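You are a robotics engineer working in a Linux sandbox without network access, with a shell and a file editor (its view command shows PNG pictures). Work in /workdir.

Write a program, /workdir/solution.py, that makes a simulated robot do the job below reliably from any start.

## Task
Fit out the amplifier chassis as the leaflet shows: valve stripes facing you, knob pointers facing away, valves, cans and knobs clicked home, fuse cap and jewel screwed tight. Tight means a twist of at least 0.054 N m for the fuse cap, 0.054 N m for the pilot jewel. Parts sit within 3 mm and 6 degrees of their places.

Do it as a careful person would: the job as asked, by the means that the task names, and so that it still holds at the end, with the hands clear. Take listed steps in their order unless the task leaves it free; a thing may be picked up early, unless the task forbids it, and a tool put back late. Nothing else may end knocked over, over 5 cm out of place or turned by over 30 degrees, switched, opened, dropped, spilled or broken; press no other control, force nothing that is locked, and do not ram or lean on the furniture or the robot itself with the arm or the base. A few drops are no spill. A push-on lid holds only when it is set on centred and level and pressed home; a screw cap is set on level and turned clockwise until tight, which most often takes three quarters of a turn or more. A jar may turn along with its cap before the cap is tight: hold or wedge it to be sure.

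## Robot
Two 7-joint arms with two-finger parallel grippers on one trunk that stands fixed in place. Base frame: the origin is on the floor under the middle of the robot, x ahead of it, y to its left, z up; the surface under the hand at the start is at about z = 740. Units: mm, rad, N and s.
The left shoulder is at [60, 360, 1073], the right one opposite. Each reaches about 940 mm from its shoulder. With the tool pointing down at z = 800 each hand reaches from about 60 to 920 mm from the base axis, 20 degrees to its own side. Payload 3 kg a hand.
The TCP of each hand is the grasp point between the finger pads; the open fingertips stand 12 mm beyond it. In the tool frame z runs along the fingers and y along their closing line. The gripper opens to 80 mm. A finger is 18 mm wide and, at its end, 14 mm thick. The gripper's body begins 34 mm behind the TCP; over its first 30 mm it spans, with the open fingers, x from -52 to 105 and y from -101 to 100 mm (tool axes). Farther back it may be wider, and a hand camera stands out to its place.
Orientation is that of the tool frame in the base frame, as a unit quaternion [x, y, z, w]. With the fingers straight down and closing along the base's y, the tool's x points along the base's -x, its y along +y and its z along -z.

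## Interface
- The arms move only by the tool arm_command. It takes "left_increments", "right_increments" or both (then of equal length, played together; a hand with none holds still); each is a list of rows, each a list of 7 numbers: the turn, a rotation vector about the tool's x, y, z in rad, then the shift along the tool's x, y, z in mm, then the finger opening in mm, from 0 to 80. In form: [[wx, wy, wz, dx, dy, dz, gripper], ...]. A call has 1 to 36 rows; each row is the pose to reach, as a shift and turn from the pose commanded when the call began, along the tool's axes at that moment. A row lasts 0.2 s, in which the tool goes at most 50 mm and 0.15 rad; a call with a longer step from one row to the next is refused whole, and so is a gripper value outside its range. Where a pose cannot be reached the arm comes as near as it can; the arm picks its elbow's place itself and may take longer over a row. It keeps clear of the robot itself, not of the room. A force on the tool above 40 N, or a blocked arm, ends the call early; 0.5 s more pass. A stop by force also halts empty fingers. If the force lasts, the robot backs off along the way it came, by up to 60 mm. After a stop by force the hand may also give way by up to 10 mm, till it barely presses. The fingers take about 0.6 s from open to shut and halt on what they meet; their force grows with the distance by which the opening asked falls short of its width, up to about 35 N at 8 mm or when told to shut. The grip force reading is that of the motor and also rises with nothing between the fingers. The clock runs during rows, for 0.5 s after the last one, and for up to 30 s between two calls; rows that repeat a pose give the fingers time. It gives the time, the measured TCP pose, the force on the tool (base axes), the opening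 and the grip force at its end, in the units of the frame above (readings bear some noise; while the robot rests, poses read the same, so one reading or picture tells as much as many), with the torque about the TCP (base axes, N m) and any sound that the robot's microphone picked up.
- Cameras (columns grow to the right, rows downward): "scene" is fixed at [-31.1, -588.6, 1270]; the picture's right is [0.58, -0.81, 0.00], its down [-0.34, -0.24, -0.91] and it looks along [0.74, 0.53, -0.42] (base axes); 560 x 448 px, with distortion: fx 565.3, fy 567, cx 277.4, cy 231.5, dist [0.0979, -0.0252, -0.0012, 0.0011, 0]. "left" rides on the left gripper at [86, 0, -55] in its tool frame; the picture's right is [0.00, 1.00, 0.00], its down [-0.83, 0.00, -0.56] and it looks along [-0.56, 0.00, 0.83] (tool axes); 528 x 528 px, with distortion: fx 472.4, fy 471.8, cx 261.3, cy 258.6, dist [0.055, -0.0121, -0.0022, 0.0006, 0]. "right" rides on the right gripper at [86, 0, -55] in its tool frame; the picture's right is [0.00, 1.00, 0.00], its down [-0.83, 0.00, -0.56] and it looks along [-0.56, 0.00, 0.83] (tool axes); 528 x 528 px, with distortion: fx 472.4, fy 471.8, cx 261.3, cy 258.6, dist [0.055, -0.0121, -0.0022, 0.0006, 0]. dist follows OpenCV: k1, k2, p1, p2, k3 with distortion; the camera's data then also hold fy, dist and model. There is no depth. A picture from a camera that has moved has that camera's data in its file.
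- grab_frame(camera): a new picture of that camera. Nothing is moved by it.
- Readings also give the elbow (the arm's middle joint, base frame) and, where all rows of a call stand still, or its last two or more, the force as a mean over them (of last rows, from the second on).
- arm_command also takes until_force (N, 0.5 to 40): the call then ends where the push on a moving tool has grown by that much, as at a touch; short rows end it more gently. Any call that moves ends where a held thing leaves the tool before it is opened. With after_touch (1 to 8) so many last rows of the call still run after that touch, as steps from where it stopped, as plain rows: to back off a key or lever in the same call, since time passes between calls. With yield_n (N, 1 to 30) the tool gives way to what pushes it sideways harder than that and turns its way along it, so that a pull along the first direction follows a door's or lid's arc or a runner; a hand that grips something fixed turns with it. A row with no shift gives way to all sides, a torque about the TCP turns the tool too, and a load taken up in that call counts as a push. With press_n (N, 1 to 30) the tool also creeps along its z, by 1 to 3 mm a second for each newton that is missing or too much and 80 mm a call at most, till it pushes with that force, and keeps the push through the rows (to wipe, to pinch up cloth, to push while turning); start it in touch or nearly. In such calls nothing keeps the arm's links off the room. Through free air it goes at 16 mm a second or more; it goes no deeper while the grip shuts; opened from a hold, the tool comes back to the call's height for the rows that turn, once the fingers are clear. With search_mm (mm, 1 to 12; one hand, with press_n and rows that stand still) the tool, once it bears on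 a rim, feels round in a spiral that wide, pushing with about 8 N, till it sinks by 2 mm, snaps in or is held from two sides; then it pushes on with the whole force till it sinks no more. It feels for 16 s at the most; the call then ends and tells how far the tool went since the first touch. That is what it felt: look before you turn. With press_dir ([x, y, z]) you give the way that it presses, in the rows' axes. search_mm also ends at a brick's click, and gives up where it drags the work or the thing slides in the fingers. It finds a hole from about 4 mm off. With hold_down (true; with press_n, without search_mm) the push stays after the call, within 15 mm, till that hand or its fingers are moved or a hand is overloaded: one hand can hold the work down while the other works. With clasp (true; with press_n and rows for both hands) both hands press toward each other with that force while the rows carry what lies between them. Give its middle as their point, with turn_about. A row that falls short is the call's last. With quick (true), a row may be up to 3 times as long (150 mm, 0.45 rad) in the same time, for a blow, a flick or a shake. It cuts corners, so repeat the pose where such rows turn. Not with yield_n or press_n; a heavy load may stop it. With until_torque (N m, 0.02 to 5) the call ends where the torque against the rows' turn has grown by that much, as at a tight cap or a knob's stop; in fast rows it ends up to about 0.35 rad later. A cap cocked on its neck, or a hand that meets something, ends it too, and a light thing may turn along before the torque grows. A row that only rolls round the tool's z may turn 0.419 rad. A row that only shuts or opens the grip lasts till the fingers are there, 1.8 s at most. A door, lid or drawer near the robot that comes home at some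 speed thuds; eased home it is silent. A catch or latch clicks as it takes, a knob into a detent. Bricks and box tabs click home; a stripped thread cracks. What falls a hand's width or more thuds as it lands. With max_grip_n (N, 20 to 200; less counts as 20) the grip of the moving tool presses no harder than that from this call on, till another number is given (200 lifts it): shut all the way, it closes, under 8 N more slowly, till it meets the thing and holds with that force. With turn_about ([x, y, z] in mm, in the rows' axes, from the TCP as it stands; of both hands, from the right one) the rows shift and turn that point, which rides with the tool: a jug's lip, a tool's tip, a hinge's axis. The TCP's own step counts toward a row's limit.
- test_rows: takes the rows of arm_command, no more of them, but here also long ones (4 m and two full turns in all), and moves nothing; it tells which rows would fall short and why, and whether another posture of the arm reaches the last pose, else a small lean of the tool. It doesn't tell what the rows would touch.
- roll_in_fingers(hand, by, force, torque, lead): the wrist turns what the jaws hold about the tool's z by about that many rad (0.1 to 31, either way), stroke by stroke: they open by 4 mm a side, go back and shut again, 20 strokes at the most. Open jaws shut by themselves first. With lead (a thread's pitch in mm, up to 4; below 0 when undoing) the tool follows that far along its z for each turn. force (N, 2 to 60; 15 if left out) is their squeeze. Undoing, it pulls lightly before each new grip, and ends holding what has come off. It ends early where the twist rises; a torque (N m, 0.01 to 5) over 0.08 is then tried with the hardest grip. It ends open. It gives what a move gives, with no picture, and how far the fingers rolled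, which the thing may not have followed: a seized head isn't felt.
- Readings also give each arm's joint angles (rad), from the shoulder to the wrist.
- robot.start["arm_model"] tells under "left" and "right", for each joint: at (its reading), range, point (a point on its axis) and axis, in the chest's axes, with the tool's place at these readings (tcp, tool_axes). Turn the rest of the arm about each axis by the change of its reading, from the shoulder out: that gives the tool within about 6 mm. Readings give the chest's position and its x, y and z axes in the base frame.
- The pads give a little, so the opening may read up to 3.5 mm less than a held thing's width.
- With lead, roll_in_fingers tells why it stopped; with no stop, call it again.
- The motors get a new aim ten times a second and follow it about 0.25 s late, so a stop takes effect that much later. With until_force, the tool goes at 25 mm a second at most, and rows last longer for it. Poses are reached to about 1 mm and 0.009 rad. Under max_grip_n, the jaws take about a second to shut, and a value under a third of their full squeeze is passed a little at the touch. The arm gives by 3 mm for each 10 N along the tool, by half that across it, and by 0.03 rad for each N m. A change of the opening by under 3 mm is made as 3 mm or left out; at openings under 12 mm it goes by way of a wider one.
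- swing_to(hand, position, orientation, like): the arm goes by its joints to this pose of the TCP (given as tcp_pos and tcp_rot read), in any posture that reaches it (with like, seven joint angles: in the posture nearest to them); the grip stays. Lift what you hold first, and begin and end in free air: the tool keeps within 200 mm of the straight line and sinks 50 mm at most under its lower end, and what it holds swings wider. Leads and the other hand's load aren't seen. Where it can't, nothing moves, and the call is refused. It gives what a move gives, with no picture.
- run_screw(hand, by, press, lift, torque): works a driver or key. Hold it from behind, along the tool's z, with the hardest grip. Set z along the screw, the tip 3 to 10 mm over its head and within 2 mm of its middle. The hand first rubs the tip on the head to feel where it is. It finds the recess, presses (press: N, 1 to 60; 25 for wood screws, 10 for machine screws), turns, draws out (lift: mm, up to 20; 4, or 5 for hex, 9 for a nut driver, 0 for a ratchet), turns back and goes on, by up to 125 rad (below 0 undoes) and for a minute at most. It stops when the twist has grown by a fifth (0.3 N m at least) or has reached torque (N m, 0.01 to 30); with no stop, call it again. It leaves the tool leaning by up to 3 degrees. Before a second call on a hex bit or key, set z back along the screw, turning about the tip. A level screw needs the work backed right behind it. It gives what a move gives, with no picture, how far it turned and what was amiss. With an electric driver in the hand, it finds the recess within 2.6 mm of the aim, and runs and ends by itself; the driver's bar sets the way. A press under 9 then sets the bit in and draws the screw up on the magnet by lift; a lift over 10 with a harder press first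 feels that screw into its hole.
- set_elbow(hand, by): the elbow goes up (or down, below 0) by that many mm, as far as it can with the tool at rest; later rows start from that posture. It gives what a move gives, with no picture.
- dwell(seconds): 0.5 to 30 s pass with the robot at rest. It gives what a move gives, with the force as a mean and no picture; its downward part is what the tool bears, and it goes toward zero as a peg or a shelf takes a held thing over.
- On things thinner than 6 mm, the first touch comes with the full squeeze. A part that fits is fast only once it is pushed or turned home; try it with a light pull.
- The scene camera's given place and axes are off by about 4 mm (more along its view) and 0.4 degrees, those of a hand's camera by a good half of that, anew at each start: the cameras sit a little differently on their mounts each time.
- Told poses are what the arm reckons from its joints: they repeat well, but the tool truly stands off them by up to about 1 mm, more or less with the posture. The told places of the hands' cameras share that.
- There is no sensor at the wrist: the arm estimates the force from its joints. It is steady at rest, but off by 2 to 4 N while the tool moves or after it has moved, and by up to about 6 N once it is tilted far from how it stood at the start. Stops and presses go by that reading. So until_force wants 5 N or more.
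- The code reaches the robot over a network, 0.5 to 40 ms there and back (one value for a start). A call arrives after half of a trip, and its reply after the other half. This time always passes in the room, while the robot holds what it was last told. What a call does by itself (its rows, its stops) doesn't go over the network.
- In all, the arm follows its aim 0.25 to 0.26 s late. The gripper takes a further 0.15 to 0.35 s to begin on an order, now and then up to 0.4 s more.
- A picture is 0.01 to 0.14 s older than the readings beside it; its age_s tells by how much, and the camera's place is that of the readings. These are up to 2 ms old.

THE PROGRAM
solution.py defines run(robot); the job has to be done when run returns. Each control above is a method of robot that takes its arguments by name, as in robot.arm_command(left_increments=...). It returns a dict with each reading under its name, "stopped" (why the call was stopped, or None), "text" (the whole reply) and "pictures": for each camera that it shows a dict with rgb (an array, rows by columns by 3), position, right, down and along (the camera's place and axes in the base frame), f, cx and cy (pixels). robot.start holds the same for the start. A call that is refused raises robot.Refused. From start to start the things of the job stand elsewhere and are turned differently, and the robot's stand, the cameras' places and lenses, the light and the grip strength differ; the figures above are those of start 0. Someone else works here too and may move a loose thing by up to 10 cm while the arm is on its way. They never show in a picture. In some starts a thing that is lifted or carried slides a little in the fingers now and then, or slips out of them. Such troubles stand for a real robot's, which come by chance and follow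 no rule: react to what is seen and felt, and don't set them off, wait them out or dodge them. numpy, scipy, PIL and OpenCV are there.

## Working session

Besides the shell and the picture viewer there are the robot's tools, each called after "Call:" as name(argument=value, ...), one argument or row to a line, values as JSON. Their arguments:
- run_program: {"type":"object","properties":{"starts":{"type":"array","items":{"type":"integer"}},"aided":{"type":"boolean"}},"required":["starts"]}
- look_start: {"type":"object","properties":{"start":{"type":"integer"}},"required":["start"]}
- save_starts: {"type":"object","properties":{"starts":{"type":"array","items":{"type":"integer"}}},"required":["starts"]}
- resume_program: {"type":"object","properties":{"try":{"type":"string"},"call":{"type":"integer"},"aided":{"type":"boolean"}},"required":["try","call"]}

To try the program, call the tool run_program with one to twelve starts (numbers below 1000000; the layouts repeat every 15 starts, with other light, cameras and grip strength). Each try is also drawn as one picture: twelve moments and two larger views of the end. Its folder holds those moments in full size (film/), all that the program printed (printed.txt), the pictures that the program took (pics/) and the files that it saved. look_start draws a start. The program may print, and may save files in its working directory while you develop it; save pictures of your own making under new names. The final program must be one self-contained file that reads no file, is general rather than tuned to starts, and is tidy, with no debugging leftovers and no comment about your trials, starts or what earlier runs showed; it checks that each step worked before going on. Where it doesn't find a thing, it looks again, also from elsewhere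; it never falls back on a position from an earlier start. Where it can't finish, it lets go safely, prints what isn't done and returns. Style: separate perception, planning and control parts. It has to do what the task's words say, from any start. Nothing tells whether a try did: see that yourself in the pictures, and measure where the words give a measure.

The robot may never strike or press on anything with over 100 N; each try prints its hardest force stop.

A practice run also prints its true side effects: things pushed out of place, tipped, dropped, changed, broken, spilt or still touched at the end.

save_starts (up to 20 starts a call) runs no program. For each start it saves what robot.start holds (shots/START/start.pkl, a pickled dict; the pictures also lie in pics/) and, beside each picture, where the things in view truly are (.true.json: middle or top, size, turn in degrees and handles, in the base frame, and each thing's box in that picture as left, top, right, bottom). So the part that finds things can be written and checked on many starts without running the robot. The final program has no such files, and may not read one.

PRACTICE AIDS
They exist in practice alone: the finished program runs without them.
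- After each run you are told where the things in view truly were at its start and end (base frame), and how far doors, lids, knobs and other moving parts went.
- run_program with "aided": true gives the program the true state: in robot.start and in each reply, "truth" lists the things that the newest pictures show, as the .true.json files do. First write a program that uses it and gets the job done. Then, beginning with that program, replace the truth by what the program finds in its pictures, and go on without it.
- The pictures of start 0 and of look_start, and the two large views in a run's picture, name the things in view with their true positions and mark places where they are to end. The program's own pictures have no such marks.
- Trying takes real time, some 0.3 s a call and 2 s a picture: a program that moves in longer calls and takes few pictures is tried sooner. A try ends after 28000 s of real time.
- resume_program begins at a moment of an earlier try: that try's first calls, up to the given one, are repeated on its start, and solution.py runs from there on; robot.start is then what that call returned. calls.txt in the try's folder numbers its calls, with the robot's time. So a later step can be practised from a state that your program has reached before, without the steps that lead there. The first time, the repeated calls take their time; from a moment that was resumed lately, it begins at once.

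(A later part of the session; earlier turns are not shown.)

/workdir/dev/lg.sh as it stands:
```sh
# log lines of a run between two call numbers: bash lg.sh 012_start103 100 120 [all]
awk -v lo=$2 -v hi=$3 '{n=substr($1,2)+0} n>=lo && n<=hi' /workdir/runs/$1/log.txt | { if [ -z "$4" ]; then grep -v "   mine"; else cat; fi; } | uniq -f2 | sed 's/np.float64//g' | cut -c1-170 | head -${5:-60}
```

Call:
run_program(
  starts=[103,104,106,107,108,109],
  aided=true,
)

```text
start 103: the program ran to its end; ended at 592 s after 356 calls; force stops 0; side effects: none; picture: runs/013_start103/film.png
truly, at the start (base frame, mm): amplifier chassis middle [498.0, -25.0, 811.0], turned -90.0 degrees; mains fuse middle [531.0, -270.0, 768.0], turned -90.0 degrees; power valve middle [624.0, 375.0, 756.0], turned 97.0 degrees; power valve middle [616.0, 329.0, 768.0], turned -69.0 degrees; power valve middle [317.0, 384.0, 756.0], turned 147.0 degrees; power valve middle [677.0, 258.0, 768.0], turned 27.0 degrees; preamp valve middle [550.0, 363.0, 765.0], turned 112.0 degrees; preamp valve middle [590.0, 251.0, 768.0], turned -39.0 degrees; rectifier valve middle [344.0, 126.0, 768.0], turned -121.0 degrees; screening can middle [583.0, -300.0, 772.0], turned 52.0 degrees; screening can middle [652.0, -399.0, 772.0], turned -115.0 degrees; pointer knob middle [423.0, -420.0, 751.0], turned 7.0 degrees; pointer knob middle [364.0, -91.0, 761.0], turned 21.0 degrees; pointer knob middle [365.0, -9.0, 761.0], turned -90.0 degrees; pointer knob middle [418.0, -321.0, 761.0], turned -64.0 degrees; fuse cap middle [578.0, -373.0, 764.0], turned -13.0 degrees
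truly, at the end (base frame, mm): amplifier chassis middle [498.0, -25.0, 811.0], turned -90.0 degrees; mains fuse middle [490.0, -175.0, 820.0], turned -66.0 degrees; power valve middle [624.0, 375.0, 756.0], turned 97.0 degrees; power valve middle [616.0, 329.0, 768.0], turned -69.0 degrees; power valve middle [317.0, 384.0, 756.0], turned 147.0 degrees; power valve middle [677.0, 258.0, 768.0], turned 27.0 degrees; preamp valve middle [550.0, 363.0, 765.0], turned 112.0 degrees; preamp valve middle [590.0, 251.0, 768.0], turned -39.0 degrees; rectifier valve middle [344.0, 126.0, 768.0], turned -121.0 degrees; screening can middle [583.0, -300.0, 772.0], turned 52.0 degrees; screening can middle [652.0, -399.0, 772.0], turned -115.0 degrees; pointer knob middle [423.0, -420.0, 751.0], turned 7.0 degrees; pointer knob middle [364.0, -91.0, 761.0], turned 21.0 degrees; pointer knob middle [365.0, -9.0, 761.0], turned -90.0 degrees; pointer knob middle [418.0, -321.0, 761.0], turned -64.0 degrees; fuse cap middle [490.0, -175.0, 828.0], turned 84.0 degrees

start 104: the program ran to its end; ended at 531 s after 313 calls; force stops 0; side effects: none; picture: runs/013_start104/film.png
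truly, at the start (base frame, mm): amplifier chassis middle [498.0, -25.0, 811.0], turned -90.0 degrees; mains fuse middle [531.0, -270.0, 768.0], turned -90.0 degrees; power valve middle [349.0, -79.0, 768.0], turned -65.0 degrees; power valve middle [408.0, 428.0, 756.0], turned 138.0 degrees; power valve middle [347.0, 321.0, 768.0], turned -70.0 degrees; power valve middle [681.0, 269.0, 768.0], turned 22.0 degrees; preamp valve middle [618.0, 322.0, 767.0], turned -18.0 degrees; preamp valve middle [542.0, 230.0, 793.0], turned -78.0 degrees; rectifier valve middle [336.0, 43.0, 768.0], turned -83.0 degrees; screening can middle [620.0, -300.0, 772.0], turned -153.0 degrees; screening can middle [634.0, -441.0, 760.0], turned -93.0 degrees; pointer knob middle [523.0, -308.0, 761.0], turned -41.0 degrees; pointer knob middle [663.0, -374.0, 761.0], turned -108.0 degrees; pointer knob middle [405.0, -387.0, 761.0], turned 85.0 degrees; pointer knob middle [315.0, -397.0, 754.0], turned -122.0 degrees; fuse cap middle [373.0, -230.0, 764.0], turned -3.0 degrees
truly, at the end (base frame, mm): amplifier chassis middle [498.0, -25.0, 811.0], turned -90.0 degrees; power valve middle [349.0, -80.0, 768.0], turned -64.0 degrees; power valve middle [408.0, 428.0, 756.0], turned 138.0 degrees; power valve middle [347.0, 321.0, 768.0], turned -70.0 degrees; power valve middle [681.0, 269.0, 768.0], turned 22.0 degrees; preamp valve middle [618.0, 322.0, 767.0], turned -18.0 degrees; preamp valve middle [542.0, 230.0, 793.0], turned -78.0 degrees; rectifier valve middle [336.0, 43.0, 768.0], turned -83.0 degrees; screening can middle [620.0, -300.0, 772.0], turned -153.0 degrees; screening can middle [634.0, -441.0, 760.0], turned -93.0 degrees; pointer knob middle [523.0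, -308.0, 761.0], turned -41.0 degrees; pointer knob middle [663.0, -374.0, 761.0], turned -108.0 degrees; pointer knob middle [405.0, -387.0, 761.0], turned 85.0 degrees; pointer knob middle [315.0, -397.0, 754.0], turned -122.0 degrees; fuse cap middle [490.0, -175.0, 828.0], turned 58.0 degrees; pilot jewel middle [428.0, -175.0, 818.0], turned 45.0 degrees

start 106: the program ran to its end; ended at 552 s after 336 calls; force stops 0; side effects: none; picture: runs/013_start106/film.png
truly, at the start (base frame, mm): amplifier chassis middle [502.0, -21.0, 811.0], turned -91.0 degrees; mains fuse middle [531.0, -266.0, 768.0], turned -91.0 degrees; power valve middle [359.0, 15.0, 768.0], turned 180.0 degrees; power valve middle [384.0, 181.0, 768.0], turned 3.0 degrees; power valve middle [627.0, 269.0, 768.0], turned 65.0 degrees; power valve middle [622.0, 233.0, 807.0], turned -98.0 degrees; preamp valve middle [731.0, 296.0, 768.0], turned 30.0 degrees; preamp valve middle [550.0, 234.0, 793.0], turned -79.0 degrees; rectifier valve middle [604.0, 377.0, 756.0], turned 88.0 degrees; screening can middle [590.0, -279.0, 772.0], turned -100.0 degrees; screening can middle [337.0, -287.0, 772.0], turned 19.0 degrees; pointer knob middle [575.0, -373.0, 761.0], turned -10.0 degrees; pointer knob middle [355.0, -361.0, 761.0], turned 106.0 degrees; pointer knob middle [332.0, -412.0, 749.0], turned -91.0 degrees; pointer knob middle [702.0, -372.0, 761.0], turned 157.0 degrees; fuse cap middle [473.0, -284.0, 764.0], turned -1.0 degrees
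truly, at the end (base frame, mm): amplifier chassis middle [502.0, -20.0, 811.0], turned -91.0 degrees; power valve middle [359.0, 15.0, 768.0], turned 180.0 degrees; power valve middle [384.0, 181.0, 768.0], turned 3.0 degrees; power valve middle [627.0, 269.0, 768.0], turned 65.0 degrees; power valve middle [622.0, 233.0, 807.0], turned -98.0 degrees; preamp valve middle [731.0, 296.0, 768.0], turned 30.0 degrees; preamp valve middle [550.0, 234.0, 793.0], turned -79.0 degrees; rectifier valve middle [604.0, 377.0, 756.0], turned 88.0 degrees; screening can middle [590.0, -279.0, 772.0], turned -100.0 degrees; screening can middle [337.0, -287.0, 772.0], turned 19.0 degrees; pointer knob middle [575.0, -373.0, 761.0], turned -10.0 degrees; pointer knob middle [355.0, -361.0, 761.0], turned 106.0 degrees; pointer knob middle [332.0, -412.0, 749.0], turned -91.0 degrees; pointer knob middle [702.0, -372.0, 761.0], turned 157.0 degrees; fuse cap middle [491.0, -170.0, 828.0], turned 96.0 degrees; pilot jewel middle [429.0, -169.0, 818.0], turned -164.0 degrees

start 107: the program ran to its end; ended at 544 s after 319 calls; force stops 0; side effects: none; picture: runs/013_start107/film.png
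truly, at the start (base frame, mm): amplifier chassis middle [598.0, 75.0, 811.0], turned -90.0 degrees; mains fuse middle [631.0, -170.0, 768.0], turned -90.0 degrees; power valve middle [464.0, 99.0, 768.0], turned -32.0 degrees; power valve middle [603.0, 395.0, 768.0], turned 163.0 degrees; power valve middle [709.0, 363.0, 768.0], turned -81.0 degrees; power valve middle [707.0, 292.0, 768.0], turned -112.0 degrees; preamp valve middle [438.0, 301.0, 768.0], turned -11.0 degrees; preamp valve middle [783.0, 335.0, 768.0], turned -6.0 degrees; rectifier valve middle [458.0, 415.0, 768.0], turned 19.0 degrees; screening can middle [749.0, -179.0, 772.0], turned 38.0 degrees; screening can middle [583.0, -321.0, 768.0], turned -64.0 degrees; pointer knob middle [409.0, -46.0, 751.0], turned -95.0 degrees; pointer knob middle [510.0, -207.0, 761.0], turned -146.0 degrees; pointer knob middle [550.0, -264.0, 761.0], turned -169.0 degrees; pointer knob middle [491.0, -272.0, 761.0], turned -159.0 degrees; fuse cap middle [652.0, -316.0, 752.0], turned 179.0 degrees
truly, at the end (base frame, mm): amplifier chassis middle [598.0, 75.0, 811.0], turned -90.0 degrees; mains fuse middle [590.0, -75.0, 820.0], turned -6.0 degrees; power valve middle [464.0, 99.0, 768.0], turned -32.0 degrees; preamp valve middle [438.0, 301.0, 768.0], turned -11.0 degrees; rectifier valve middle [458.0, 415.0, 768.0], turned 19.0 degrees; screening can middle [749.0, -179.0, 772.0], turned 38.0 degrees; screening can middle [583.0, -321.0, 768.0], turned -64.0 degrees; pointer knob middle [409.0, -46.0, 751.0], turned -95.0 degrees; pointer knob middle [510.0, -207.0, 761.0], turned -146.0 degrees; pointer knob middle [550.0, -264.0, 761.0], turned -169.0 degrees; pointer knob middle [491.0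, -272.0, 761.0], turned -159.0 degrees; pilot jewel middle [528.0, -75.0, 818.0], turned 156.0 degrees; mailer left front ear middle [466.0, -550.0, 741.0], turned to -0.0 degrees (shut 90.0, open 0.0); plectrum tin middle [478.0, -380.0, 748.0], turned -84.0 degrees; mailer left inner wall middle [563.0, -476.0, 741.0], turned to 0.0 degrees (shut 90.0, open 0.0); mailer left wall top middle [563.0, -510.0, 741.0], turned to 0.0 degrees (shut 90.0, open 0.0)
truly, parts that move: mailer left front ear turns from 90 (shut) to 0 (open) degrees: -0 at the start, -0 to -0 on the way, -0 at the end; mailer left inner wall turns from 90 (shut) to 0 (open) degrees: 0 at the start, 0 to 0 on the way, 0 at the end; mailer left wall top turns from 90 (shut) to 0 (open) degrees: 0 at the start, 0 to 0 on the way, 0 at the end

start 108: the program ran to its end; ended at 567 s after 350 calls; force stops 0; side effects: none; picture: runs/013_start108/film.png
truly, at the start (base frame, mm): amplifier chassis middle [548.0, 125.0, 811.0], turned -90.0 degrees; mains fuse middle [581.0, -120.0, 768.0], turned -90.0 degrees; power valve middle [552.0, 474.0, 768.0], turned -175.0 degrees; power valve middle [405.0, 305.0, 768.0], turned 28.0 degrees; power valve middle [677.0, 453.0, 768.0], turned 41.0 degrees; power valve middle [664.0, 380.0, 807.0], turned -96.0 degrees; preamp valve middle [435.0, 491.0, 768.0], turned -55.0 degrees; preamp valve middle [750.0, 403.0, 767.0], turned -96.0 degrees; rectifier valve middle [650.0, 524.0, 756.0], turned 89.0 degrees; screening can middle [754.0, -143.0, 772.0], turned 109.0 degrees; screening can middle [382.0, -133.0, 772.0], turned 5.0 degrees; pointer knob middle [665.0, -241.0, 761.0], turned -15.0 degrees; pointer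 knob middle [422.0, -240.0, 761.0], turned -31.0 degrees; pointer knob middle [359.0, 96.0, 751.0], turned 78.0 degrees; pointer knob middle [519.0, -161.0, 761.0], turned 147.0 degrees; fuse cap middle [559.0, -238.0, 764.0], turned -156.0 degrees
truly, at the end (base frame, mm): amplifier chassis middle [548.0, 125.0, 811.0], turned -90.0 degrees; mains fuse middle [539.0, -25.0, 820.0], turned -65.0 degrees; power valve middle [552.0, 474.0, 768.0], turned -175.0 degrees; power valve middle [405.0, 305.0, 768.0], turned 28.0 degrees; power valve middle [677.0, 453.0, 768.0], turned 41.0 degrees; preamp valve middle [435.0, 491.0, 768.0], turned -55.0 degrees; preamp valve middle [750.0, 403.0, 767.0], turned -96.0 degrees; rectifier valve middle [650.0, 524.0, 756.0], turned 89.0 degrees; screening can middle [754.0, -143.0, 772.0], turned 109.0 degrees; screening can middle [382.0, -133.0, 772.0], turned 5.0 degrees; pointer knob middle [665.0, -241.0, 761.0], turned -15.0 degrees; pointer knob middle [422.0, -240.0, 761.0], turned -31.0 degrees; pointer knob middle [359.0, 96.0, 751.0], turned 78.0 degrees; pointer knob middle [519.0, -161.0, 761.0], turned 147.0 degrees; fuse cap middle [540.0, -25.0, 828.0], turned 166.0 degrees; pilot jewel middle [478.0, -25.0, 818.0], turned 103.0 degrees

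start 109: the program ran to its end; ended at 666 s after 409 calls; force stops 0; side effects: none; picture: runs/013_start109/film.png
truly, at the start (base frame, mm): amplifier chassis middle [610.0, 36.0, 811.0], turned -92.0 degrees; mains fuse middle [634.0, -210.0, 768.0], turned -92.0 degrees; power valve middle [744.0, 353.0, 768.0], turned -46.0 degrees; power valve middle [404.0, 311.0, 756.0], turned -140.0 degrees; power valve middle [528.0, 539.0, 756.0], turned 80.0 degrees; power valve middle [789.0, 300.0, 768.0], turned 139.0 degrees; preamp valve middle [430.0, 219.0, 762.0], turned 79.0 degrees; preamp valve middle [663.0, 290.0, 793.0], turned -80.0 degrees; rectifier valve middle [441.0, 252.0, 766.0], turned 112.0 degrees; screening can middle [746.0, -233.0, 772.0], turned 116.0 degrees; screening can middle [708.0, -391.0, 761.0], turned -105.0 degrees; pointer knob middle [441.0, -299.0, 761.0], turned -18.0 degrees; pointer knob middle [650.0, -382.0, 751.0], turned -7.0 degrees; pointer knob middle [569.0, -311.0, 761.0], turned 151.0 degrees; pointer knob middle [462.0, -201.0, 761.0], turned 90.0 degrees; fuse cap middle [472.0, -69.0, 764.0], turned 78.0 degrees
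truly, at the end (base frame, mm): amplifier chassis middle [610.0, 36.0, 811.0], turned -92.0 degrees; power valve middle [744.0, 353.0, 768.0], turned -46.0 degrees; power valve middle [404.0, 311.0, 756.0], turned -140.0 degrees; power valve middle [528.0, 539.0, 756.0], turned 80.0 degrees; power valve middle [789.0, 300.0, 768.0], turned 139.0 degrees; preamp valve middle [430.0, 219.0, 762.0], turned 79.0 degrees; preamp valve middle [663.0, 290.0, 793.0], turned -80.0 degrees; rectifier valve middle [441.0, 252.0, 766.0], turned 112.0 degrees; screening can middle [746.0, -233.0, 772.0], turned 116.0 degrees; screening can middle [708.0, -391.0, 761.0], turned -105.0 degrees; pointer knob middle [441.0, -299.0, 761.0], turned -18.0 degrees; pointer knob middle [650.0, -382.0, 751.0], turned -7.0 degrees; pointer knob middle [569.0, -311.0, 761.0], turned 151.0 degrees; pointer knob middle [462.0, -201.0, 761.0], turned 90.0 degrees; fuse cap middle [597.0, -113.0, 828.0], turned 116.0 degrees; pilot jewel middle [535.0, -111.0, 818.0], turned -99.0 degrees
```

```bash
cd /workdir/runs; for s in 103 104 106 107 108 109; do echo == $s; grep -h "ROLL\|roll_in\|peak\|GAVE\|Traceback" 013_start$s/log.txt | cut -c1-260; done; grep -h "stroke\|dwell" 013_start104/log.txt 013_start107/log.txt| cut -c1-150
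```

```text
== 103
[110 203]    >> roll_in_fingers ['fingers rolled: 0.349', 'strokes: 1']
[110 203] ROLL free {'by': 0.35, 'lead': 1.5, 'torque': 0.08, 'force': 20} dyaw -20.3 dpos [-0.3  0.3  0.5] J7 -1.07->-1.34 op 31.7 t 5.2 stopped None ['stopped', 'text', 'clock', 'chest position', 'chest axes', 'fingers rolled', 'strokes', 'truth', 'pictures'
[188 326]    >> roll_in_fingers ['fingers rolled: 0.035', 'strokes: 2', 'stopped: the twist at the wrist rose to the torque asked for']
[188 326] ROLL tight {'by': 0.35, 'lead': 1.5, 'torque': 0.08, 'force': 20} dyaw -1.4 dpos [0.1 0.2 0.1] J7 -0.96->-0.98 op 32.3 t 11.1 stopped the twist at the wrist rose to the torque asked for ['stopped', 'text', 'clock', 'chest position', 'chest axes', 'fi
[191 341]    >> roll_in_fingers ['fingers rolled: 0.349', 'strokes: 2']
[191 341] ROLL tight {'by': 0.35, 'lead': 1.5, 'torque': 0.1, 'force': 20} dyaw -21.7 dpos [0.4 0.2 0.1] J7 -0.96->-1.28 op 32.1 t 12.4 stopped None ['stopped', 'text', 'clock', 'chest position', 'chest axes', 'fingers rolled', 'strokes', 'truth', 'pictures']
[248 432]    >> roll_in_fingers ['fingers rolled: 0.349', 'strokes: 1']
[248 432] ROLL free {'by': 0.35, 'lead': 1.5, 'torque': 0.08, 'force': 20} dyaw -20.4 dpos [ 0.2 -0.3 -0.1] J7 -2.98->-2.69 op 32.1 t 5.2 stopped None ['stopped', 'text', 'clock', 'chest position', 'chest axes', 'fingers rolled', 'strokes', 'truth', 'pictures'
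[347 566]    >> roll_in_fingers ['fingers rolled: 0.017', 'strokes: 2', 'stopped: the twist at the wrist rose to the torque asked for']
[347 566] ROLL tight {'by': 0.35, 'lead': 1.5, 'torque': 0.08, 'force': 20} dyaw -3.7 dpos [0.4 0.3 0. ] J7 -2.97->-2.91 op 31.9 t 11.2 stopped the twist at the wrist rose to the torque asked for ['stopped', 'text', 'clock', 'chest position', 'chest axes', 'fi
[350 580]    >> roll_in_fingers ['fingers rolled: 0.017', 'strokes: 2', 'stopped: the twist at the wrist rose to the torque asked for']
[350 580] ROLL tight {'by': 0.35, 'lead': 1.5, 'torque': 0.1, 'force': 20} dyaw -3.1 dpos [0.2 0.  0.1] J7 -2.97->-2.92 op 31.9 t 10.9 stopped the twist at the wrist rose to the torque asked for ['stopped', 'text', 'clock', 'chest position', 'chest axes', 'fin
[356 592] real 1149 cpu 34 peak MB 333
== 104
[103 188]    >> roll_in_fingers ['fingers rolled: 0.349', 'strokes: 1']
[103 188] ROLL free {'by': 0.35, 'lead': 1.5, 'torque': 0.08, 'force': 20} dyaw -20.2 dpos [ 0.2 -0.3  0.1] J7 -0.55->-0.22 op 32.2 t 5.1 stopped None ['stopped', 'text', 'clock', 'chest position', 'chest axes', 'fingers rolled', 'strokes', 'truth', 'pictures'
[175 297]    >> roll_in_fingers ['fingers rolled: 0.035', 'strokes: 2', 'stopped: the twist at the wrist rose to the torque asked for']
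[175 297] ROLL tight {'by': 0.35, 'lead': 1.5, 'torque': 0.08, 'force': 20} dyaw -10.6 dpos [ 0.  -0.1  0. ] J7 -0.51->-0.33 op 31.9 t 11.9 stopped the twist at the wrist rose to the torque asked for ['stopped', 'text', 'clock', 'chest position', 'chest axes',
[178 312]    >> roll_in_fingers ['fingers rolled: 0.209', 'strokes: 2', 'stopped: the twist at the wrist rose to the torque asked for']
[178 312] ROLL tight {'by': 0.35, 'lead': 1.5, 'torque': 0.1, 'force': 20} dyaw -14.8 dpos [ 0.  -0.3 -0.1] J7 -0.51->-0.26 op 32.2 t 12.7 stopped the twist at the wrist rose to the torque asked for ['stopped', 'text', 'clock', 'chest position', 'chest axes', 
[219 392]    >> roll_in_fingers ['fingers rolled: 0.349', 'strokes: 1']
[219 392] ROLL free {'by': 0.35, 'lead': 1.5, 'torque': 0.08, 'force': 20} dyaw -20.3 dpos [ 0.  -0.1  0.1] J7 -1.23->-1.49 op 31.9 t 5.1 stopped None ['stopped', 'text', 'clock', 'chest position', 'chest axes', 'fingers rolled', 'strokes', 'truth', 'pictures'
[304 507]    >> roll_in_fingers ['fingers rolled: 0.017', 'strokes: 2', 'stopped: the twist at the wrist rose to the torque asked for']
[304 507] ROLL tight {'by': 0.35, 'lead': 1.5, 'torque': 0.08, 'force': 20} dyaw -0.5 dpos [-0.4 -0.6  0.7] J7 -1.11->-1.11 op 31.6 t 11.9 stopped the twist at the wrist rose to the torque asked for ['stopped', 'text', 'clock', 'chest position', 'chest axes', 
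[307 521]    >> roll_in_fingers ['fingers rolled: 0.035', 'strokes: 2', 'stopped: the twist at the wrist rose to the torque asked for']
[307 521] ROLL tight {'by': 0.35, 'lead': 1.5, 'torque': 0.1, 'force': 20} dyaw -6.1 dpos [0.2 0.3 0.5] J7 -1.10->-1.20 op 30.7 t 11.9 stopped the twist at the wrist rose to the torque asked for ['stopped', 'text', 'clock', 'chest position', 'chest axes', 'fin
[313 531] real 1110 cpu 37 peak MB 333
== 106
[107 198]    >> roll_in_fingers ['fingers rolled: 0.349', 'strokes: 1']
[107 198] ROLL free {'by': 0.35, 'lead': 1.5, 'torque': 0.08, 'force': 20} dyaw -20.2 dpos [-0.1  0.1 -0.1] J7 -0.46->-0.12 op 31.1 t 5.1 stopped None ['stopped', 'text', 'clock', 'chest position', 'chest axes', 'fingers rolled', 'strokes', 'truth', 'pictures'
[195 317]    >> roll_in_fingers ['fingers rolled: 0.0', 'strokes: 2', 'stopped: the twist at the wrist rose to the torque asked for']
[195 317] ROLL tight {'by': 0.35, 'lead': 1.5, 'torque': 0.08, 'force': 20} dyaw 0.5 dpos [0.1 0.1 0.1] J7 -0.46->-0.47 op 31.1 t 11.0 stopped the twist at the wrist rose to the torque asked for ['stopped', 'text', 'clock', 'chest position', 'chest axes', 'fin
[198 330]    >> roll_in_fingers ['fingers rolled: 0.017', 'strokes: 2', 'stopped: the twist at the wrist rose to the torque asked for']
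[198 330] ROLL tight {'by': 0.35, 'lead': 1.5, 'torque': 0.1, 'force': 20} dyaw 0.2 dpos [-0.   0.1  0. ] J7 -0.46->-0.45 op 31.1 t 11.0 stopped the twist at the wrist rose to the torque asked for ['stopped', 'text', 'clock', 'chest position', 'chest axes', 'f
[242 408]    >> roll_in_fingers ['fingers rolled: 0.349', 'strokes: 1']
[242 408] ROLL free {'by': 0.35, 'lead': 1.5, 'torque': 0.08, 'force': 20} dyaw -20.1 dpos [0.1 0.  0.1] J7 -3.19->-2.85 op 31.9 t 5.1 stopped None ['stopped', 'text', 'clock', 'chest position', 'chest axes', 'fingers rolled', 'strokes', 'truth', 'pictures']
[327 526]    >> roll_in_fingers ['fingers rolled: 0.017', 'strokes: 2', 'stopped: the twist at the wrist rose to the torque asked for']
[327 526] ROLL tight {'by': 0.35, 'lead': 1.5, 'torque': 0.08, 'force': 20} dyaw -2.2 dpos [0.  0.  0.2] J7 -3.05->-3.02 op 32.3 t 11.1 stopped the twist at the wrist rose to the torque asked for ['stopped', 'text', 'clock', 'chest position', 'chest axes', 'fi
[330 540]    >> roll_in_fingers ['fingers rolled: 0.035', 'strokes: 2', 'stopped: the twist at the wrist rose to the torque asked for']
[330 540] ROLL tight {'by': 0.35, 'lead': 1.5, 'torque': 0.1, 'force': 20} dyaw -5.1 dpos [-0.2 -0.1 -0.1] J7 -3.06->-2.96 op 32.5 t 11.2 stopped the twist at the wrist rose to the torque asked for ['stopped', 'text', 'clock', 'chest position', 'chest axes', '
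[336 552] real 1093 cpu 41 peak MB 341
== 107
[108 197]    >> roll_in_fingers ['fingers rolled: 0.349', 'strokes: 1']
[108 197] ROLL free {'by': 0.35, 'lead': 1.5, 'torque': 0.08, 'force': 20} dyaw -20.5 dpos [-0.3  0.6 -0.1] J7 -3.23->-2.88 op 31.7 t 5.1 stopped None ['stopped', 'text', 'clock', 'chest position', 'chest axes', 'fingers rolled', 'strokes', 'truth', 'pictures'
[194 321]    >> roll_in_fingers ['fingers rolled: 0.035', 'strokes: 2', 'stopped: the twist at the wrist rose to the torque asked for']
[194 321] ROLL tight {'by': 0.35, 'lead': 1.5, 'torque': 0.08, 'force': 20} dyaw -3.8 dpos [ 0.  -0.1 -0.1] J7 -3.15->-3.09 op 32.3 t 11.4 stopped the twist at the wrist rose to the torque asked for ['stopped', 'text', 'clock', 'chest position', 'chest axes', 
[197 335]    >> roll_in_fingers ['fingers rolled: 0.017', 'strokes: 2', 'stopped: the twist at the wrist rose to the torque asked for']
[197 335] ROLL tight {'by': 0.35, 'lead': 1.5, 'torque': 0.1, 'force': 20} dyaw -6.1 dpos [ 0.  -0.1  0. ] J7 -3.14->-3.05 op 32.3 t 11.6 stopped the twist at the wrist rose to the torque asked for ['stopped', 'text', 'clock', 'chest position', 'chest axes', '
[249 429]    >> roll_in_fingers ['fingers rolled: 0.349', 'strokes: 1']
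[249 429] ROLL free {'by': 0.35, 'lead': 1.5, 'torque': 0.08, 'force': 20} dyaw -20.6 dpos [ 0.1 -0.1 -0.2] J7 -0.47->-0.11 op 32.0 t 5.2 stopped None ['stopped', 'text', 'clock', 'chest position', 'chest axes', 'fingers rolled', 'strokes', 'truth', 'pictures'
[311 524]    >> roll_in_fingers ['fingers rolled: 0.017', 'strokes: 2', 'stopped: the twist at the wrist rose to the torque asked for']
[311 524] ROLL tight {'by': 0.35, 'lead': 1.5, 'torque': 0.08, 'force': 20} dyaw -1.4 dpos [0.  0.  0.1] J7 -0.37->-0.35 op 31.7 t 11.4 stopped the twist at the wrist rose to the torque asked for ['stopped', 'text', 'clock', 'chest position', 'chest axes', 'fi
[314 538]    >> roll_in_fingers ['fingers rolled: 0.017', 'strokes: 2', 'stopped: the twist at the wrist rose to the torque asked for']
[314 538] ROLL tight {'by': 0.35, 'lead': 1.5, 'torque': 0.1, 'force': 20} dyaw -5.8 dpos [0.2 0.3 0.1] J7 -0.37->-0.28 op 32.0 t 11.6 stopped the twist at the wrist rose to the torque asked for ['stopped', 'text', 'clock', 'chest position', 'chest axes', 'fin
[319 544] real 1031 cpu 36 peak MB 329
== 108
[139 229]    >> roll_in_fingers ['fingers rolled: 0.349', 'strokes: 1']
[139 229] ROLL free {'by': 0.35, 'lead': 1.5, 'torque': 0.08, 'force': 20} dyaw -20.9 dpos [ 1.  -0.4  0.1] J7 -0.91->-1.19 op 30.9 t 5.7 stopped None ['stopped', 'text', 'clock', 'chest position', 'chest axes', 'fingers rolled', 'strokes', 'truth', 'pictures'
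[199 321]    >> roll_in_fingers ['fingers rolled: 0.14', 'strokes: 2', 'stopped: the twist at the wrist rose to the torque asked for']
[199 321] ROLL tight {'by': 0.35, 'lead': 1.5, 'torque': 0.08, 'force': 20} dyaw -11.0 dpos [ 0.3 -0.1  0.1] J7 -0.82->-1.00 op 30.9 t 11.6 stopped the twist at the wrist rose to the torque asked for ['stopped', 'text', 'clock', 'chest position', 'chest axes',
[202 335]    >> roll_in_fingers ['fingers rolled: 0.14', 'strokes: 2', 'stopped: the twist at the wrist rose to the torque asked for']
[202 335] ROLL tight {'by': 0.35, 'lead': 1.5, 'torque': 0.1, 'force': 20} dyaw -12.3 dpos [-0.1 -0.6  0. ] J7 -0.82->-1.01 op 30.9 t 12.0 stopped the twist at the wrist rose to the torque asked for ['stopped', 'text', 'clock', 'chest position', 'chest axes', 
[243 408]    >> roll_in_fingers ['fingers rolled: 0.349', 'strokes: 1']
[243 408] ROLL free {'by': 0.35, 'lead': 1.5, 'torque': 0.08, 'force': 20} dyaw -20.0 dpos [-0.2  0.2 -0.1] J7 -0.14->0.18 op 32.3 t 5.1 stopped None ['stopped', 'text', 'clock', 'chest position', 'chest axes', 'fingers rolled', 'strokes', 'truth', 'pictures']
[342 545]    >> roll_in_fingers ['fingers rolled: 0.017', 'strokes: 2', 'stopped: the twist at the wrist rose to the torque asked for']
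[342 545] ROLL tight {'by': 0.35, 'lead': 1.5, 'torque': 0.08, 'force': 20} dyaw -5.8 dpos [ 0.1  0.6 -0.2] J7 -0.13->-0.04 op 32.1 t 11.4 stopped the twist at the wrist rose to the torque asked for ['stopped', 'text', 'clock', 'chest position', 'chest axes', 
[345 560]    >> roll_in_fingers ['fingers rolled: 0.017', 'strokes: 2', 'stopped: the twist at the wrist rose to the torque asked for']
[345 560] ROLL tight {'by': 0.35, 'lead': 1.5, 'torque': 0.1, 'force': 20} dyaw -13.2 dpos [-0.   0.5  0. ] J7 -0.14->0.07 op 31.9 t 11.9 stopped the twist at the wrist rose to the torque asked for ['stopped', 'text', 'clock', 'chest position', 'chest axes', '
[350 567] real 1153 cpu 35 peak MB 340
== 109
[130 234]    >> roll_in_fingers ['fingers rolled: 0.349', 'strokes: 1']
[130 234] ROLL free {'by': 0.35, 'lead': 1.5, 'torque': 0.08, 'force': 20} dyaw -20.2 dpos [-0.2 -0.   0.2] J7 -1.44->-1.69 op 31.2 t 5.2 stopped None ['stopped', 'text', 'clock', 'chest position', 'chest axes', 'fingers rolled', 'strokes', 'truth', 'pictures'
[223 365]    >> roll_in_fingers ['fingers rolled: 0.017', 'strokes: 2', 'stopped: the twist at the wrist rose to the torque asked for']
[223 365] ROLL tight {'by': 0.35, 'lead': 1.5, 'torque': 0.08, 'force': 20} dyaw -1.8 dpos [0.1 0.  0. ] J7 -1.31->-1.33 op 32.2 t 11.1 stopped the twist at the wrist rose to the torque asked for ['stopped', 'text', 'clock', 'chest position', 'chest axes', 'fi
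[226 378]    >> roll_in_fingers ['fingers rolled: 0.017', 'strokes: 2', 'stopped: the twist at the wrist rose to the torque asked for']
[226 378] ROLL tight {'by': 0.35, 'lead': 1.5, 'torque': 0.1, 'force': 20} dyaw -6.7 dpos [ 0.4  0.2 -0.1] J7 -1.30->-1.40 op 32.2 t 11.0 stopped the twist at the wrist rose to the torque asked for ['stopped', 'text', 'clock', 'chest position', 'chest axes', '
[301 508]    >> roll_in_fingers ['fingers rolled: 0.349', 'strokes: 1']
[301 508] ROLL free {'by': 0.35, 'lead': 1.5, 'torque': 0.08, 'force': 20} dyaw -20.1 dpos [ 0.3 -0.7 -0.1] J7 -3.12->-2.73 op 32.5 t 5.7 stopped None ['stopped', 'text', 'clock', 'chest position', 'chest axes', 'fingers rolled', 'strokes', 'truth', 'pictures'
[400 640]    >> roll_in_fingers ['fingers rolled: 0.017', 'strokes: 2', 'stopped: the twist at the wrist rose to the torque asked for']
[400 640] ROLL tight {'by': 0.35, 'lead': 1.5, 'torque': 0.08, 'force': 20} dyaw -5.7 dpos [-0.3 -0.1  0. ] J7 -2.97->-2.88 op 32.0 t 11.2 stopped the twist at the wrist rose to the torque asked for ['stopped', 'text', 'clock', 'chest position', 'chest axes', 
[403 654]    >> roll_in_fingers ['fingers rolled: 0.017', 'strokes: 2', 'stopped: the twist at the wrist rose to the torque asked for']
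[403 654] ROLL tight {'by': 0.35, 'lead': 1.5, 'torque': 0.1, 'force': 20} dyaw -5.9 dpos [-0.4  0.1  0. ] J7 -2.97->-2.87 op 32.0 t 11.2 stopped the twist at the wrist rose to the torque asked for ['stopped', 'text', 'clock', 'chest position', 'chest axes', '
[409 666] real 1319 cpu 56 peak MB 342
[91 157] stroke total 30 went 30 ok False stopped in row 5 (right hand): the torque grew by the amount asked; the commanded pose is now the measured o
[95 166] stroke total 150 went 120 ok True None 0.15 F 42.3
[99 176] stroke total 270 went 120 ok True None 0.23 F 42.0
[103 188]    >> roll_in_fingers ['fingers rolled: 0.349', 'strokes: 1']
[103 188] ROLL free {'by': 0.35, 'lead': 1.5, 'torque': 0.08, 'force': 20} dyaw -20.2 dpos [ 0.2 -0.3  0.1] J7 -0.55->-0.22 op 32.2 t 5.1 stopped None
[106 191] stroke total 300 went 7 ok False stopped in row 3 (right hand): the torque grew by the amount asked; the commanded pose is now the measured 
[110 197] stroke total 385 went 85 ok False stopped in row 14 (right hand): the torque grew by the amount asked; the commanded pose is now the measure
[114 204] stroke total 409 went 24 ok False stopped in row 4 (right hand): the torque grew by the amount asked; the commanded pose is now the measured
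[118 209] stroke total 436 went 26 ok False stopped in row 4 (right hand): the torque grew by the amount asked; the commanded pose is now the measured
[122 218] stroke total 556 went 120 ok True None 0.03 F 42.1
[126 228] stroke total 621 went 66 ok False stopped in row 11 (right hand): the torque grew by the amount asked; the commanded pose is now the measure
[129 231]    dwell [0.08, 0.08, 0.07]
[133 236] stroke total 631 went 4 ok False stopped in row 2 (right hand): the torque grew by the amount asked; the commanded pose is now the measured 
[136 239]    dwell [0.12, 0.12, 0.1]
[140 246] stroke total 738 went 106 ok False stopped in row 16 (right hand): the torque grew by the amount asked; the commanded pose is now the measur
[143 250]    dwell [0.03, 0.04, 0.03]
[147 257] stroke total 754 went 17 ok False stopped in row 3 (right hand): the torque grew by the amount asked; the commanded pose is now the measured
[150 260]    dwell [-0.01, 0.01, 0.01]
[154 265] stroke total 770 went 15 ok False stopped in row 3 (right hand): the torque grew by the amount asked; the commanded pose is now the measured
[157 268]    dwell [0.05, 0.06, 0.06]
[161 272] stroke total 780 went 3 ok False stopped in row 2 (right hand): the torque grew by the amount asked; the commanded pose is now the measured 
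[164 275]    dwell [-0.05, -0.05, -0.05]
[168 279] stroke total 790 went 1 ok False stopped in row 2 (right hand): the torque grew by the amount asked; the commanded pose is now the measured 
[171 282]    dwell [0.13, 0.09, 0.1]
[175 297]    >> roll_in_fingers ['fingers rolled: 0.035', 'strokes: 2', 'stopped: the twist at the wrist rose to the torque asked for']
[175 297] ROLL tight {'by': 0.35, 'lead': 1.5, 'torque': 0.08, 'force': 20} dyaw -10.6 dpos [ 0.  -0.1  0. ] J7 -0.51->-0.33 op 31.9 t 11.9 stopped th
[178 312]    >> roll_in_fingers ['fingers rolled: 0.209', 'strokes: 2', 'stopped: the twist at the wrist rose to the torque asked for']
[178 312] ROLL tight {'by': 0.35, 'lead': 1.5, 'torque': 0.1, 'force': 20} dyaw -14.8 dpos [ 0.  -0.3 -0.1] J7 -0.51->-0.26 op 32.2 t 12.7 stopped the
[207 359] stroke total 119 went 119 ok True None -0.01 F 42.3
[211 370] stroke total 239 went 120 ok False stopped in row 16 (left hand): the torque grew by the amount asked; the commanded pose is now the measure
[215 381] stroke total 359 went 120 ok True None -0.08 F 42.5
[219 392]    >> roll_in_fingers ['fingers rolled: 0.349', 'strokes: 1']
[219 392] ROLL free {'by': 0.35, 'lead': 1.5, 'torque': 0.08, 'force': 20} dyaw -20.3 dpos [ 0.  -0.1  0.1] J7 -1.23->-1.49 op 31.9 t 5.1 stopped None
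[222 399] stroke total 499 went 120 ok True None -0.01 F 42.6
[226 407] stroke total 519 went 21 ok False stopped in row 4 (left hand): the torque grew by the amount asked; the commanded pose is now the measured 
[230 412] stroke total 548 went 29 ok False stopped in row 5 (left hand): the torque grew by the amount asked; the commanded pose is now the measured 
[234 420] stroke total 668 went 120 ok True None 0.02 F 41.7
[237 423]    dwell [0.03, 0.03, 0.02]
[241 432] stroke total 712 went 43 ok False stopped in row 8 (left hand): the torque grew by the amount asked; the commanded pose is now the measured 
[244 435]    dwell [0.11, 0.14, 0.08]
[248 440] stroke total 722 went 8 ok False stopped in row 3 (left hand): the torque grew by the amount asked; the commanded pose is now the measured o
[251 443]    dwell [0.01, 0.02, 0.04]
[255 447] stroke total 732 went 6 ok False stopped in row 3 (left hand): the torque grew by the amount asked; the commanded pose is now the measured o
[258 450]    dwell [0.0, 0.0, 0.0]
[262 454] stroke total 742 went 5 ok False stopped in row 3 (left hand): the torque grew by the amount asked; the commanded pose is now the measured o
[265 457]    dwell [-0.02, -0.06, 0.0]
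[269 461] stroke total 752 went 6 ok False stopped in row 3 (left hand): the torque grew by the amount asked; the commanded pose is now the measured o
[272 464]    dwell [0.03, 0.03, 0.03]
[276 468] stroke total 762 went 6 ok False stopped in row 3 (left hand): the torque grew by the amount asked; the commanded pose is now the measured o
[279 471]    dwell [-0.03, -0.02, -0.02]
[283 475] stroke total 772 went 6 ok False stopped in row 3 (left hand): the torque grew by the amount asked; the commanded pose is now the measured o
[286 478]    dwell [0.06, 0.05, 0.03]
[290 482] stroke total 782 went 4 ok False stopped in row 2 (left hand): the torque grew by the amount asked; the commanded pose is now the measured o
[293 485]    dwell [0.11, 0.11, 0.11]
[297 489] stroke total 792 went 8 ok False stopped in row 3 (left hand): the torque grew by the amount asked; the commanded pose is now the measured o
[300 492]    dwell [0.03, 0.05, 0.04]
[304 507]    >> roll_in_fingers ['fingers rolled: 0.017', 'strokes: 2', 'stopped: the twist at the wrist rose to the torque asked for']
[304 507] ROLL tight {'by': 0.35, 'lead': 1.5, 'torque': 0.08, 'force': 20} dyaw -0.5 dpos [-0.4 -0.6  0.7] J7 -1.11->-1.11 op 31.6 t 11.9 stopped the
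[307 521]    >> roll_in_fingers ['fingers rolled: 0.035', 'strokes: 2', 'stopped: the twist at the wrist rose to the torque asked for']
[307 521] ROLL tight {'by': 0.35, 'lead': 1.5, 'torque': 0.1, 'force': 20} dyaw -6.1 dpos [0.2 0.3 0.5] J7 -1.10->-1.20 op 30.7 t 11.9 stopped the twi
[100 175] stroke total 120 went 120 ok True None 0.05 F 45.5
[104 185] stroke total 241 went 121 ok True None -0.05 F 44.9
[108 197]    >> roll_in_fingers ['fingers rolled: 0.349', 'strokes: 1']
[108 197] ROLL free {'by': 0.35, 'lead': 1.5, 'torque': 0.08, 'force': 20} dyaw -20.5 dpos [-0.3  0.6 -0.1] J7 -3.23->-2.88 op 31.7 t 5.1 stopped None
[111 200] stroke total 271 went 6 ok False stopped in row 3 (right hand): the torque grew by the amount asked; the commanded pose is now the measured 
[115 204] stroke total 292 went 22 ok False stopped in row 4 (right hand): the torque grew by the amount asked; the commanded pose is now the measured
[119 211] stroke total 339 went 47 ok False stopped in row 7 (right hand): the torque grew by the amount asked; the commanded pose is now the measured
[123 218] stroke total 459 went 120 ok True None 0.05 F 45.3
[127 229] stroke total 580 went 120 ok True None 0.18 F 45.1
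[131 241] stroke total 695 went 116 ok False stopped in row 17 (right hand): the torque grew by the amount asked; the commanded pose is now the measur
[134 244]    dwell [0.03, 0.03, 0.04]
[138 253] stroke total 730 went 34 ok False stopped in row 6 (right hand): the torque grew by the amount asked; the commanded pose is now the measured
[141 256]    dwell [-0.03, -0.02, -0.03]
[145 261] stroke total 740 went 1 ok False stopped in row 2 (right hand): the torque grew by the amount asked; the commanded pose is now the measured 
[148 264]    dwell [-0.09, -0.08, -0.08]
[152 268] stroke total 750 went 7 ok False stopped in row 3 (right hand): the torque grew by the amount asked; the commanded pose is now the measured 
[155 271]    dwell [-0.05, -0.05, -0.05]
[159 275] stroke total 760 went 5 ok False stopped in row 3 (right hand): the torque grew by the amount asked; the commanded pose is now the measured 
[162 278]    dwell [-0.01, -0.01, -0.01]
[166 282] stroke total 770 went 5 ok False stopped in row 3 (right hand): the torque grew by the amount asked; the commanded pose is now the measured 
[169 285]    dwell [-0.04, -0.04, -0.03]
[173 290] stroke total 780 went 2 ok False stopped in row 2 (right hand): the torque grew by the amount asked; the commanded pose is now the measured 
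[176 292]    dwell [0.0, 0.01, 0.0]
[180 297] stroke total 790 went 1 ok False stopped in row 2 (right hand): the torque grew by the amount asked; the commanded pose is now the measured 
[183 300]    dwell [0.05, 0.08, 0.07]
[187 304] stroke total 800 went 7 ok False stopped in row 3 (right hand): the torque grew by the amount asked; the commanded pose is now the measured 
[190 307]    dwell [-0.06, -0.07, -0.06]
[194 321]    >> roll_in_fingers ['fingers rolled: 0.035', 'strokes: 2', 'stopped: the twist at the wrist rose to the torque asked for']
[194 321] ROLL tight {'by': 0.35, 'lead': 1.5, 'torque': 0.08, 'force': 20} dyaw -3.8 dpos [ 0.  -0.1 -0.1] J7 -3.15->-3.09 op 32.3 t 11.4 stopped the
[197 335]    >> roll_in_fingers ['fingers rolled: 0.017', 'strokes: 2', 'stopped: the twist at the wrist rose to the torque asked for']
[197 335] ROLL tight {'by': 0.35, 'lead': 1.5, 'torque': 0.1, 'force': 20} dyaw -6.1 dpos [ 0.  -0.1  0. ] J7 -3.14->-3.05 op 32.3 t 11.6 stopped the 
[225 383] stroke total 21 went 21 ok False stopped in row 5 (right hand): the torque grew by the amount asked; the commanded pose is now the measured 
[229 388] stroke total 34 went 13 ok False stopped in row 4 (right hand): the torque grew by the amount asked; the commanded pose is now the measured 
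[233 392] stroke total 49 went 15 ok False stopped in row 4 (right hand): the torque grew by the amount asked; the commanded pose is now the measured 
[237 400] stroke total 140 went 91 ok True None -0.02 F 44.6
[241 408] stroke total 230 went 91 ok True None -0.04 F 45.1
[245 418] stroke total 320 went 90 ok True None 0.01 F 44.4
[249 429]    >> roll_in_fingers ['fingers rolled: 0.349', 'strokes: 1']
[249 429] ROLL free {'by': 0.35, 'lead': 1.5, 'torque': 0.08, 'force': 20} dyaw -20.6 dpos [ 0.1 -0.1 -0.2] J7 -0.47->-0.11 op 32.0 t 5.2 stopped None
[252 433] stroke total 364 went 23 ok False stopped in row 5 (right hand): the torque grew by the amount asked; the commanded pose is now the measured
[256 438] stroke total 390 went 27 ok False stopped in row 4 (right hand): the torque grew by the amount asked; the commanded pose is now the measured
[260 442] stroke total 400 went 3 ok False stopped in row 2 (right hand): the torque grew by the amount asked; the commanded pose is now the measured 
[264 447] stroke total 429 went 29 ok False stopped in row 6 (right hand): the torque grew by the amount asked; the commanded pose is now the measured
[268 455] stroke total 496 went 67 ok False stopped in row 11 (right hand): the torque grew by the amount asked; the commanded pose is now the measure
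[272 463] stroke total 587 went 91 ok True None -0.03 F 45.3
[276 471] stroke total 612 went 26 ok False stopped in row 6 (right hand): the torque grew by the amount asked; the commanded pose is now the measured
[279 474]    dwell [-0.07, -0.07, -0.07]
[283 481] stroke total 702 went 90 ok True None 0.01 F 45.3
[286 484]    dwell [0.01, 0.02, 0.01]
[290 491] stroke total 726 went 24 ok False stopped in row 5 (right hand): the torque grew by the amount asked; the commanded pose is now the measured
[293 494]    dwell [-0.09, -0.08, -0.09]
[297 499] stroke total 736 went 8 ok False stopped in row 3 (right hand): the torque grew by the amount asked; the commanded pose is now the measured 
[300 502]    dwell [-0.04, -0.03, -0.03]
[304 506] stroke total 746 went 5 ok False stopped in row 3 (right hand): the torque grew by the amount asked; the commanded pose is now the measured 
[307 509]    dwell [0.07, 0.08, 0.08]
[311 524]    >> roll_in_fingers ['fingers rolled: 0.017', 'strokes: 2', 'stopped: the twist at the wrist rose to the torque asked for']
[311 524] ROLL tight {'by': 0.35, 'lead': 1.5, 'torque': 0.08, 'force': 20} dyaw -1.4 dpos [0.  0.  0.1] J7 -0.37->-0.35 op 31.7 t 11.4 stopped the tw
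[314 538]    >> roll_in_fingers ['fingers rolled: 0.017', 'strokes: 2', 'stopped: the twist at the wrist rose to the torque asked for']
[314 538] ROLL tight {'by': 0.35, 'lead': 1.5, 'torque': 0.1, 'force': 20} dyaw -5.8 dpos [0.2 0.3 0.1] J7 -0.37->-0.28 op 32.0 t 11.6 stopped the twi
```

```bash
cd /workdir/runs; grep -h "elbow" 013_start103/log.txt 013_start109/log.txt | cut -c1-200 | head -50; grep -h "travel short\|detour\|no way" 013*/log.txt | cut -c1-200
```

```text
[75 142] elbow left rise 18 off [-0.3, 0.05, 0.39, -0.02, -0.28, 0.09, 0.15] moved [0.91, 0.0]
[77 143] elbow left rise 9 off [-0.3, 0.05, 0.39, -0.02, -0.28, 0.08, 0.15] moved [0.17, 0.0]
[79 150] elbow left rise 31 off [-0.11, 0.01, 0.11, -0.01, -0.09, 0.02, 0.06] moved [0.46, 0.23]
[356 592] elbow right rise 60 off [-0.22, -0.01, 0.22, -0.0, 0.15, 0.01, -0.12] moved [0.33, 0.28]
[75 133] elbow right rise 14 off [0.07, 0.01, -0.06, -0.01, -0.05, 0.0, 0.04] moved [1.33, 0.28]
[77 140] elbow left rise 15 off [-0.08, 0.0, 0.1, -0.0, -0.09, 0.0, 0.05] moved [1.17, 0.16]
[80 148] elbow left rise 27 off [-0.08, 0.0, 0.1, 0.0, -0.09, -0.0, 0.05] moved [0.92, 0.2]
[101 181] elbow left rise 13 off [0.09, 0.01, -0.13, -0.0, 0.13, 0.01, -0.06] moved [0.82, 0.2]
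[104 188] elbow left rise 10 off [-0.03, 0.0, 0.05, -0.0, -0.05, 0.0, 0.02] moved [0.41, 0.26]
[232 388] elbow left rise 8 off [0.01, 0.0, -0.0, -0.0, -0.01, 0.0, 0.0] moved [1.1, 0.34]
[254 437] elbow right rise 40 off [-0.31, 0.02, 0.29, -0.0, -0.19, 0.01, 0.13] moved [1.03, 0.11]
[408 659] elbow right rise 8 off [-0.02, -0.0, 0.02, -0.0, -0.01, -0.0, 0.01] moved [0.73, 0.16]
```

```bash
cd /workdir/dev; bash lg.sh 012_start101 300 380 all 70; rm -f ../tmp/m.png; python3 rv.py 400 4 012_start101 310 314 315 325
```

```text
[300 690]    mine rectifier [-123.1  179.7  -36.3] ax [-0.09, -1.0, -0.01] mk ?-3 | err [0.4 0.3 1.2] true yaw -6.0 tilt 90 my tilt 90
[300 690] PICK ('left', 's18 p-105 r-14', (46.8), 'cost 5.4 effort 1.1')
[303 699] track agree 0.55 colour 0.51 moved [ 0.1  0.3 -0.1]
[307 704] descent short 0.7
[308 706] take left rectifier valve opening 33.2
[310 708] grip left agree 0.35 moved [ 3.3 -0.  -0.9] 2.2 deg s15 p-103 r-14
[310 708]    mine rectifier [-116.8  178.    35.1] ax [0.11, -0.99, 0.04] mk ?-6 | err [ 5.8 -0.8  2.1] true yaw -8.0 tilt 89 my tilt 88
[310 708] visits ['s71 p0 r0', 's71 p0 r-12', 's71 p0 r12']
[314 718] grip left agree 0.37 moved [-0.3 -0.   0.6] 3.5 deg s16 p-107 r-14
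[314 718]    mine rectifier [-109.4  -38.1  111.1] ax [-0.0, -0.82, 0.58] mk ?-67 | err [5.8 0.1 3.1] true yaw -2.0 tilt 55 my tilt 55
[315 718] guest s71 p0 r0 agree 0.35 moved [ 0.3 -3.8 -4.7]
[320 727] take right rectifier valve opening 29.5
[325 734] grip right agree 0.37 moved [ -8.9   0.  -12.7] 4.3 deg s59 p-4 r-0
[325 734]    mine rectifier [-112.3  -48.9  119.7] ax [0.03, -0.91, 0.42] mk ?-165 | err [ -0.9 -13.3   8.3] true yaw 5.0 tilt 50 my tilt 65
[325 734] visits ['s24 p90 r90', 's24 p90 r-135', 's24 p90 r-90']
[329 747] grip right agree 0.43 moved [-0.  -0.1 -0.1] 0.7 deg s59 p-5 r80
[329 747]    mine rectifier [-109.7  -39.6  110.6] ax [0.02, -0.92, 0.38] mk ?1 | err [  0.7 -16.    3.2] true yaw 180.0 tilt 86 my tilt 67
[330 747] guest s24 p90 r90 agree 0.32 moved [-1.2 -1.2 -5.5]
[333 757] grip right agree 0.39 moved [ 0.9  0.1 -0.7] 0.5 deg s58 p-4 r3
[333 757]    mine rectifier [-11.4 -55.6  72.2] ax [0.01, -0.0, 1.0] mk ?4 | err [ 3.   1.  16.7] true yaw -90.0 tilt 20 my tilt 1
[333 757] rectifier valve at (-10, -56): the rectifier valve has slid in the fingers
[333 757] visits ['s24 p90 r0', 's24 p90 r-180', 's24 p135 r0']
[337 767] grip right agree 0.41 moved [ 1.8 -0.  -3.2] 4.1 deg s55 p-9 r179
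[337 767]    mine rectifier [-108.8  -43.8  111.9] ax [-0.0, -0.78, 0.62] mk ?90 | err [  0.6 -15.2  13.5] true yaw -5.0 tilt 28 my tilt 51
[338 767] guest s24 p90 r0 agree 0.37 moved [ 0.1  2.9 -0.8]
[338 767] visits ['s24 p90 r135', 's24 p90 r-45', 's24 p135 r45']
[343 782] grip right agree 0.41 moved [-0.4  0.1  2.2] 3.8 deg s58 p-12 r138
[343 782]    mine rectifier [-110.9  -37.8  111.7] ax [-0.02, -0.6, 0.8] mk -39 | err [  0.5 -13.2  12.2] true yaw -177.0 tilt 64 my tilt 37
[344 782] guest s24 p90 r135 agree 0.32 moved [-0.  -3.   0.7]
[344 782] visits ['s24 p90 r-180', 's24 p90 r-135', 's24 p135 r0']
[349 800] grip right agree 0.39 moved [ 1.5 -0.1 -1.6] 1.1 deg s56 p-13 r23
[349 800]    mine rectifier [-109.   -41.   111.4] ax [0.1, -0.78, 0.62] mk ?125 | err [  1.4 -14.4  13. ] true yaw 14.0 tilt 28 my tilt 52
[350 800] guest s24 p90 r-180 agree 0.29 moved [ 1.4 -2.7 -2.3]
[350 800] visits ['s24 p90 r90', 's24 p135 r0', 's24 p135 r45']
[355 816] grip right agree 0.42 moved [-2.1  0.1  2.2] 1.2 deg s59 p-12 r99
[355 816]    mine rectifier [-109.5  -40.   110.8] ax [-0.04, -0.63, 0.77] mk ?-1 | err [  0.9 -13.4  12.3] true yaw -173.0 tilt 65 my tilt 39
[356 816] guest s24 p90 r90 agree 0.28 moved [-0.1 -0.   0.6]
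[360 824] take left rectifier valve opening 33.2
[365 832] grip left agree 0.38 moved [-0.   0.1 -7.9] 7.4 deg s23 p83 r90
[365 832]    mine rectifier [-109.   -33.7  115.8] ax [-0.04, -0.44, 0.9] mk ?-8 | err [-0.8 -6.5 16.8] true yaw -177.0 tilt 65 my tilt 26
[365 832] visits ['s71 p0 r90', 's71 p0 r-90', 's71 p-90 r90']
[368 838] grip left agree 0.35 moved [ 0.9 -0.1 -2.6] 4.8 deg s23 p78 r90
[368 838]    mine rectifier [-108.7  -31.   116.5] ax [-0.03, -0.36, 0.93] mk ?-8 | err [-0.5 -3.8 17.4] true yaw -178.0 tilt 65 my tilt 21
[369 838] guest s71 p0 r90 agree 0.33 moved [-0.6 -2.9 -2.1]
[374 848] take right rectifier valve opening 0.0
[376 851]    >> arm_command ['right hand out of reach, approached as far as the arm can: row 5 (row 5: the arm would meet the other arm; short by 4.0 mm and 0.0 rad)']
[376 851] rectifier valve at (-10, -56): the jaws did not shut on the rectifier valve
[376 851] visits ['s71 p0 r90', 's71 p0 r-90', 's71 p-90 r90']
```

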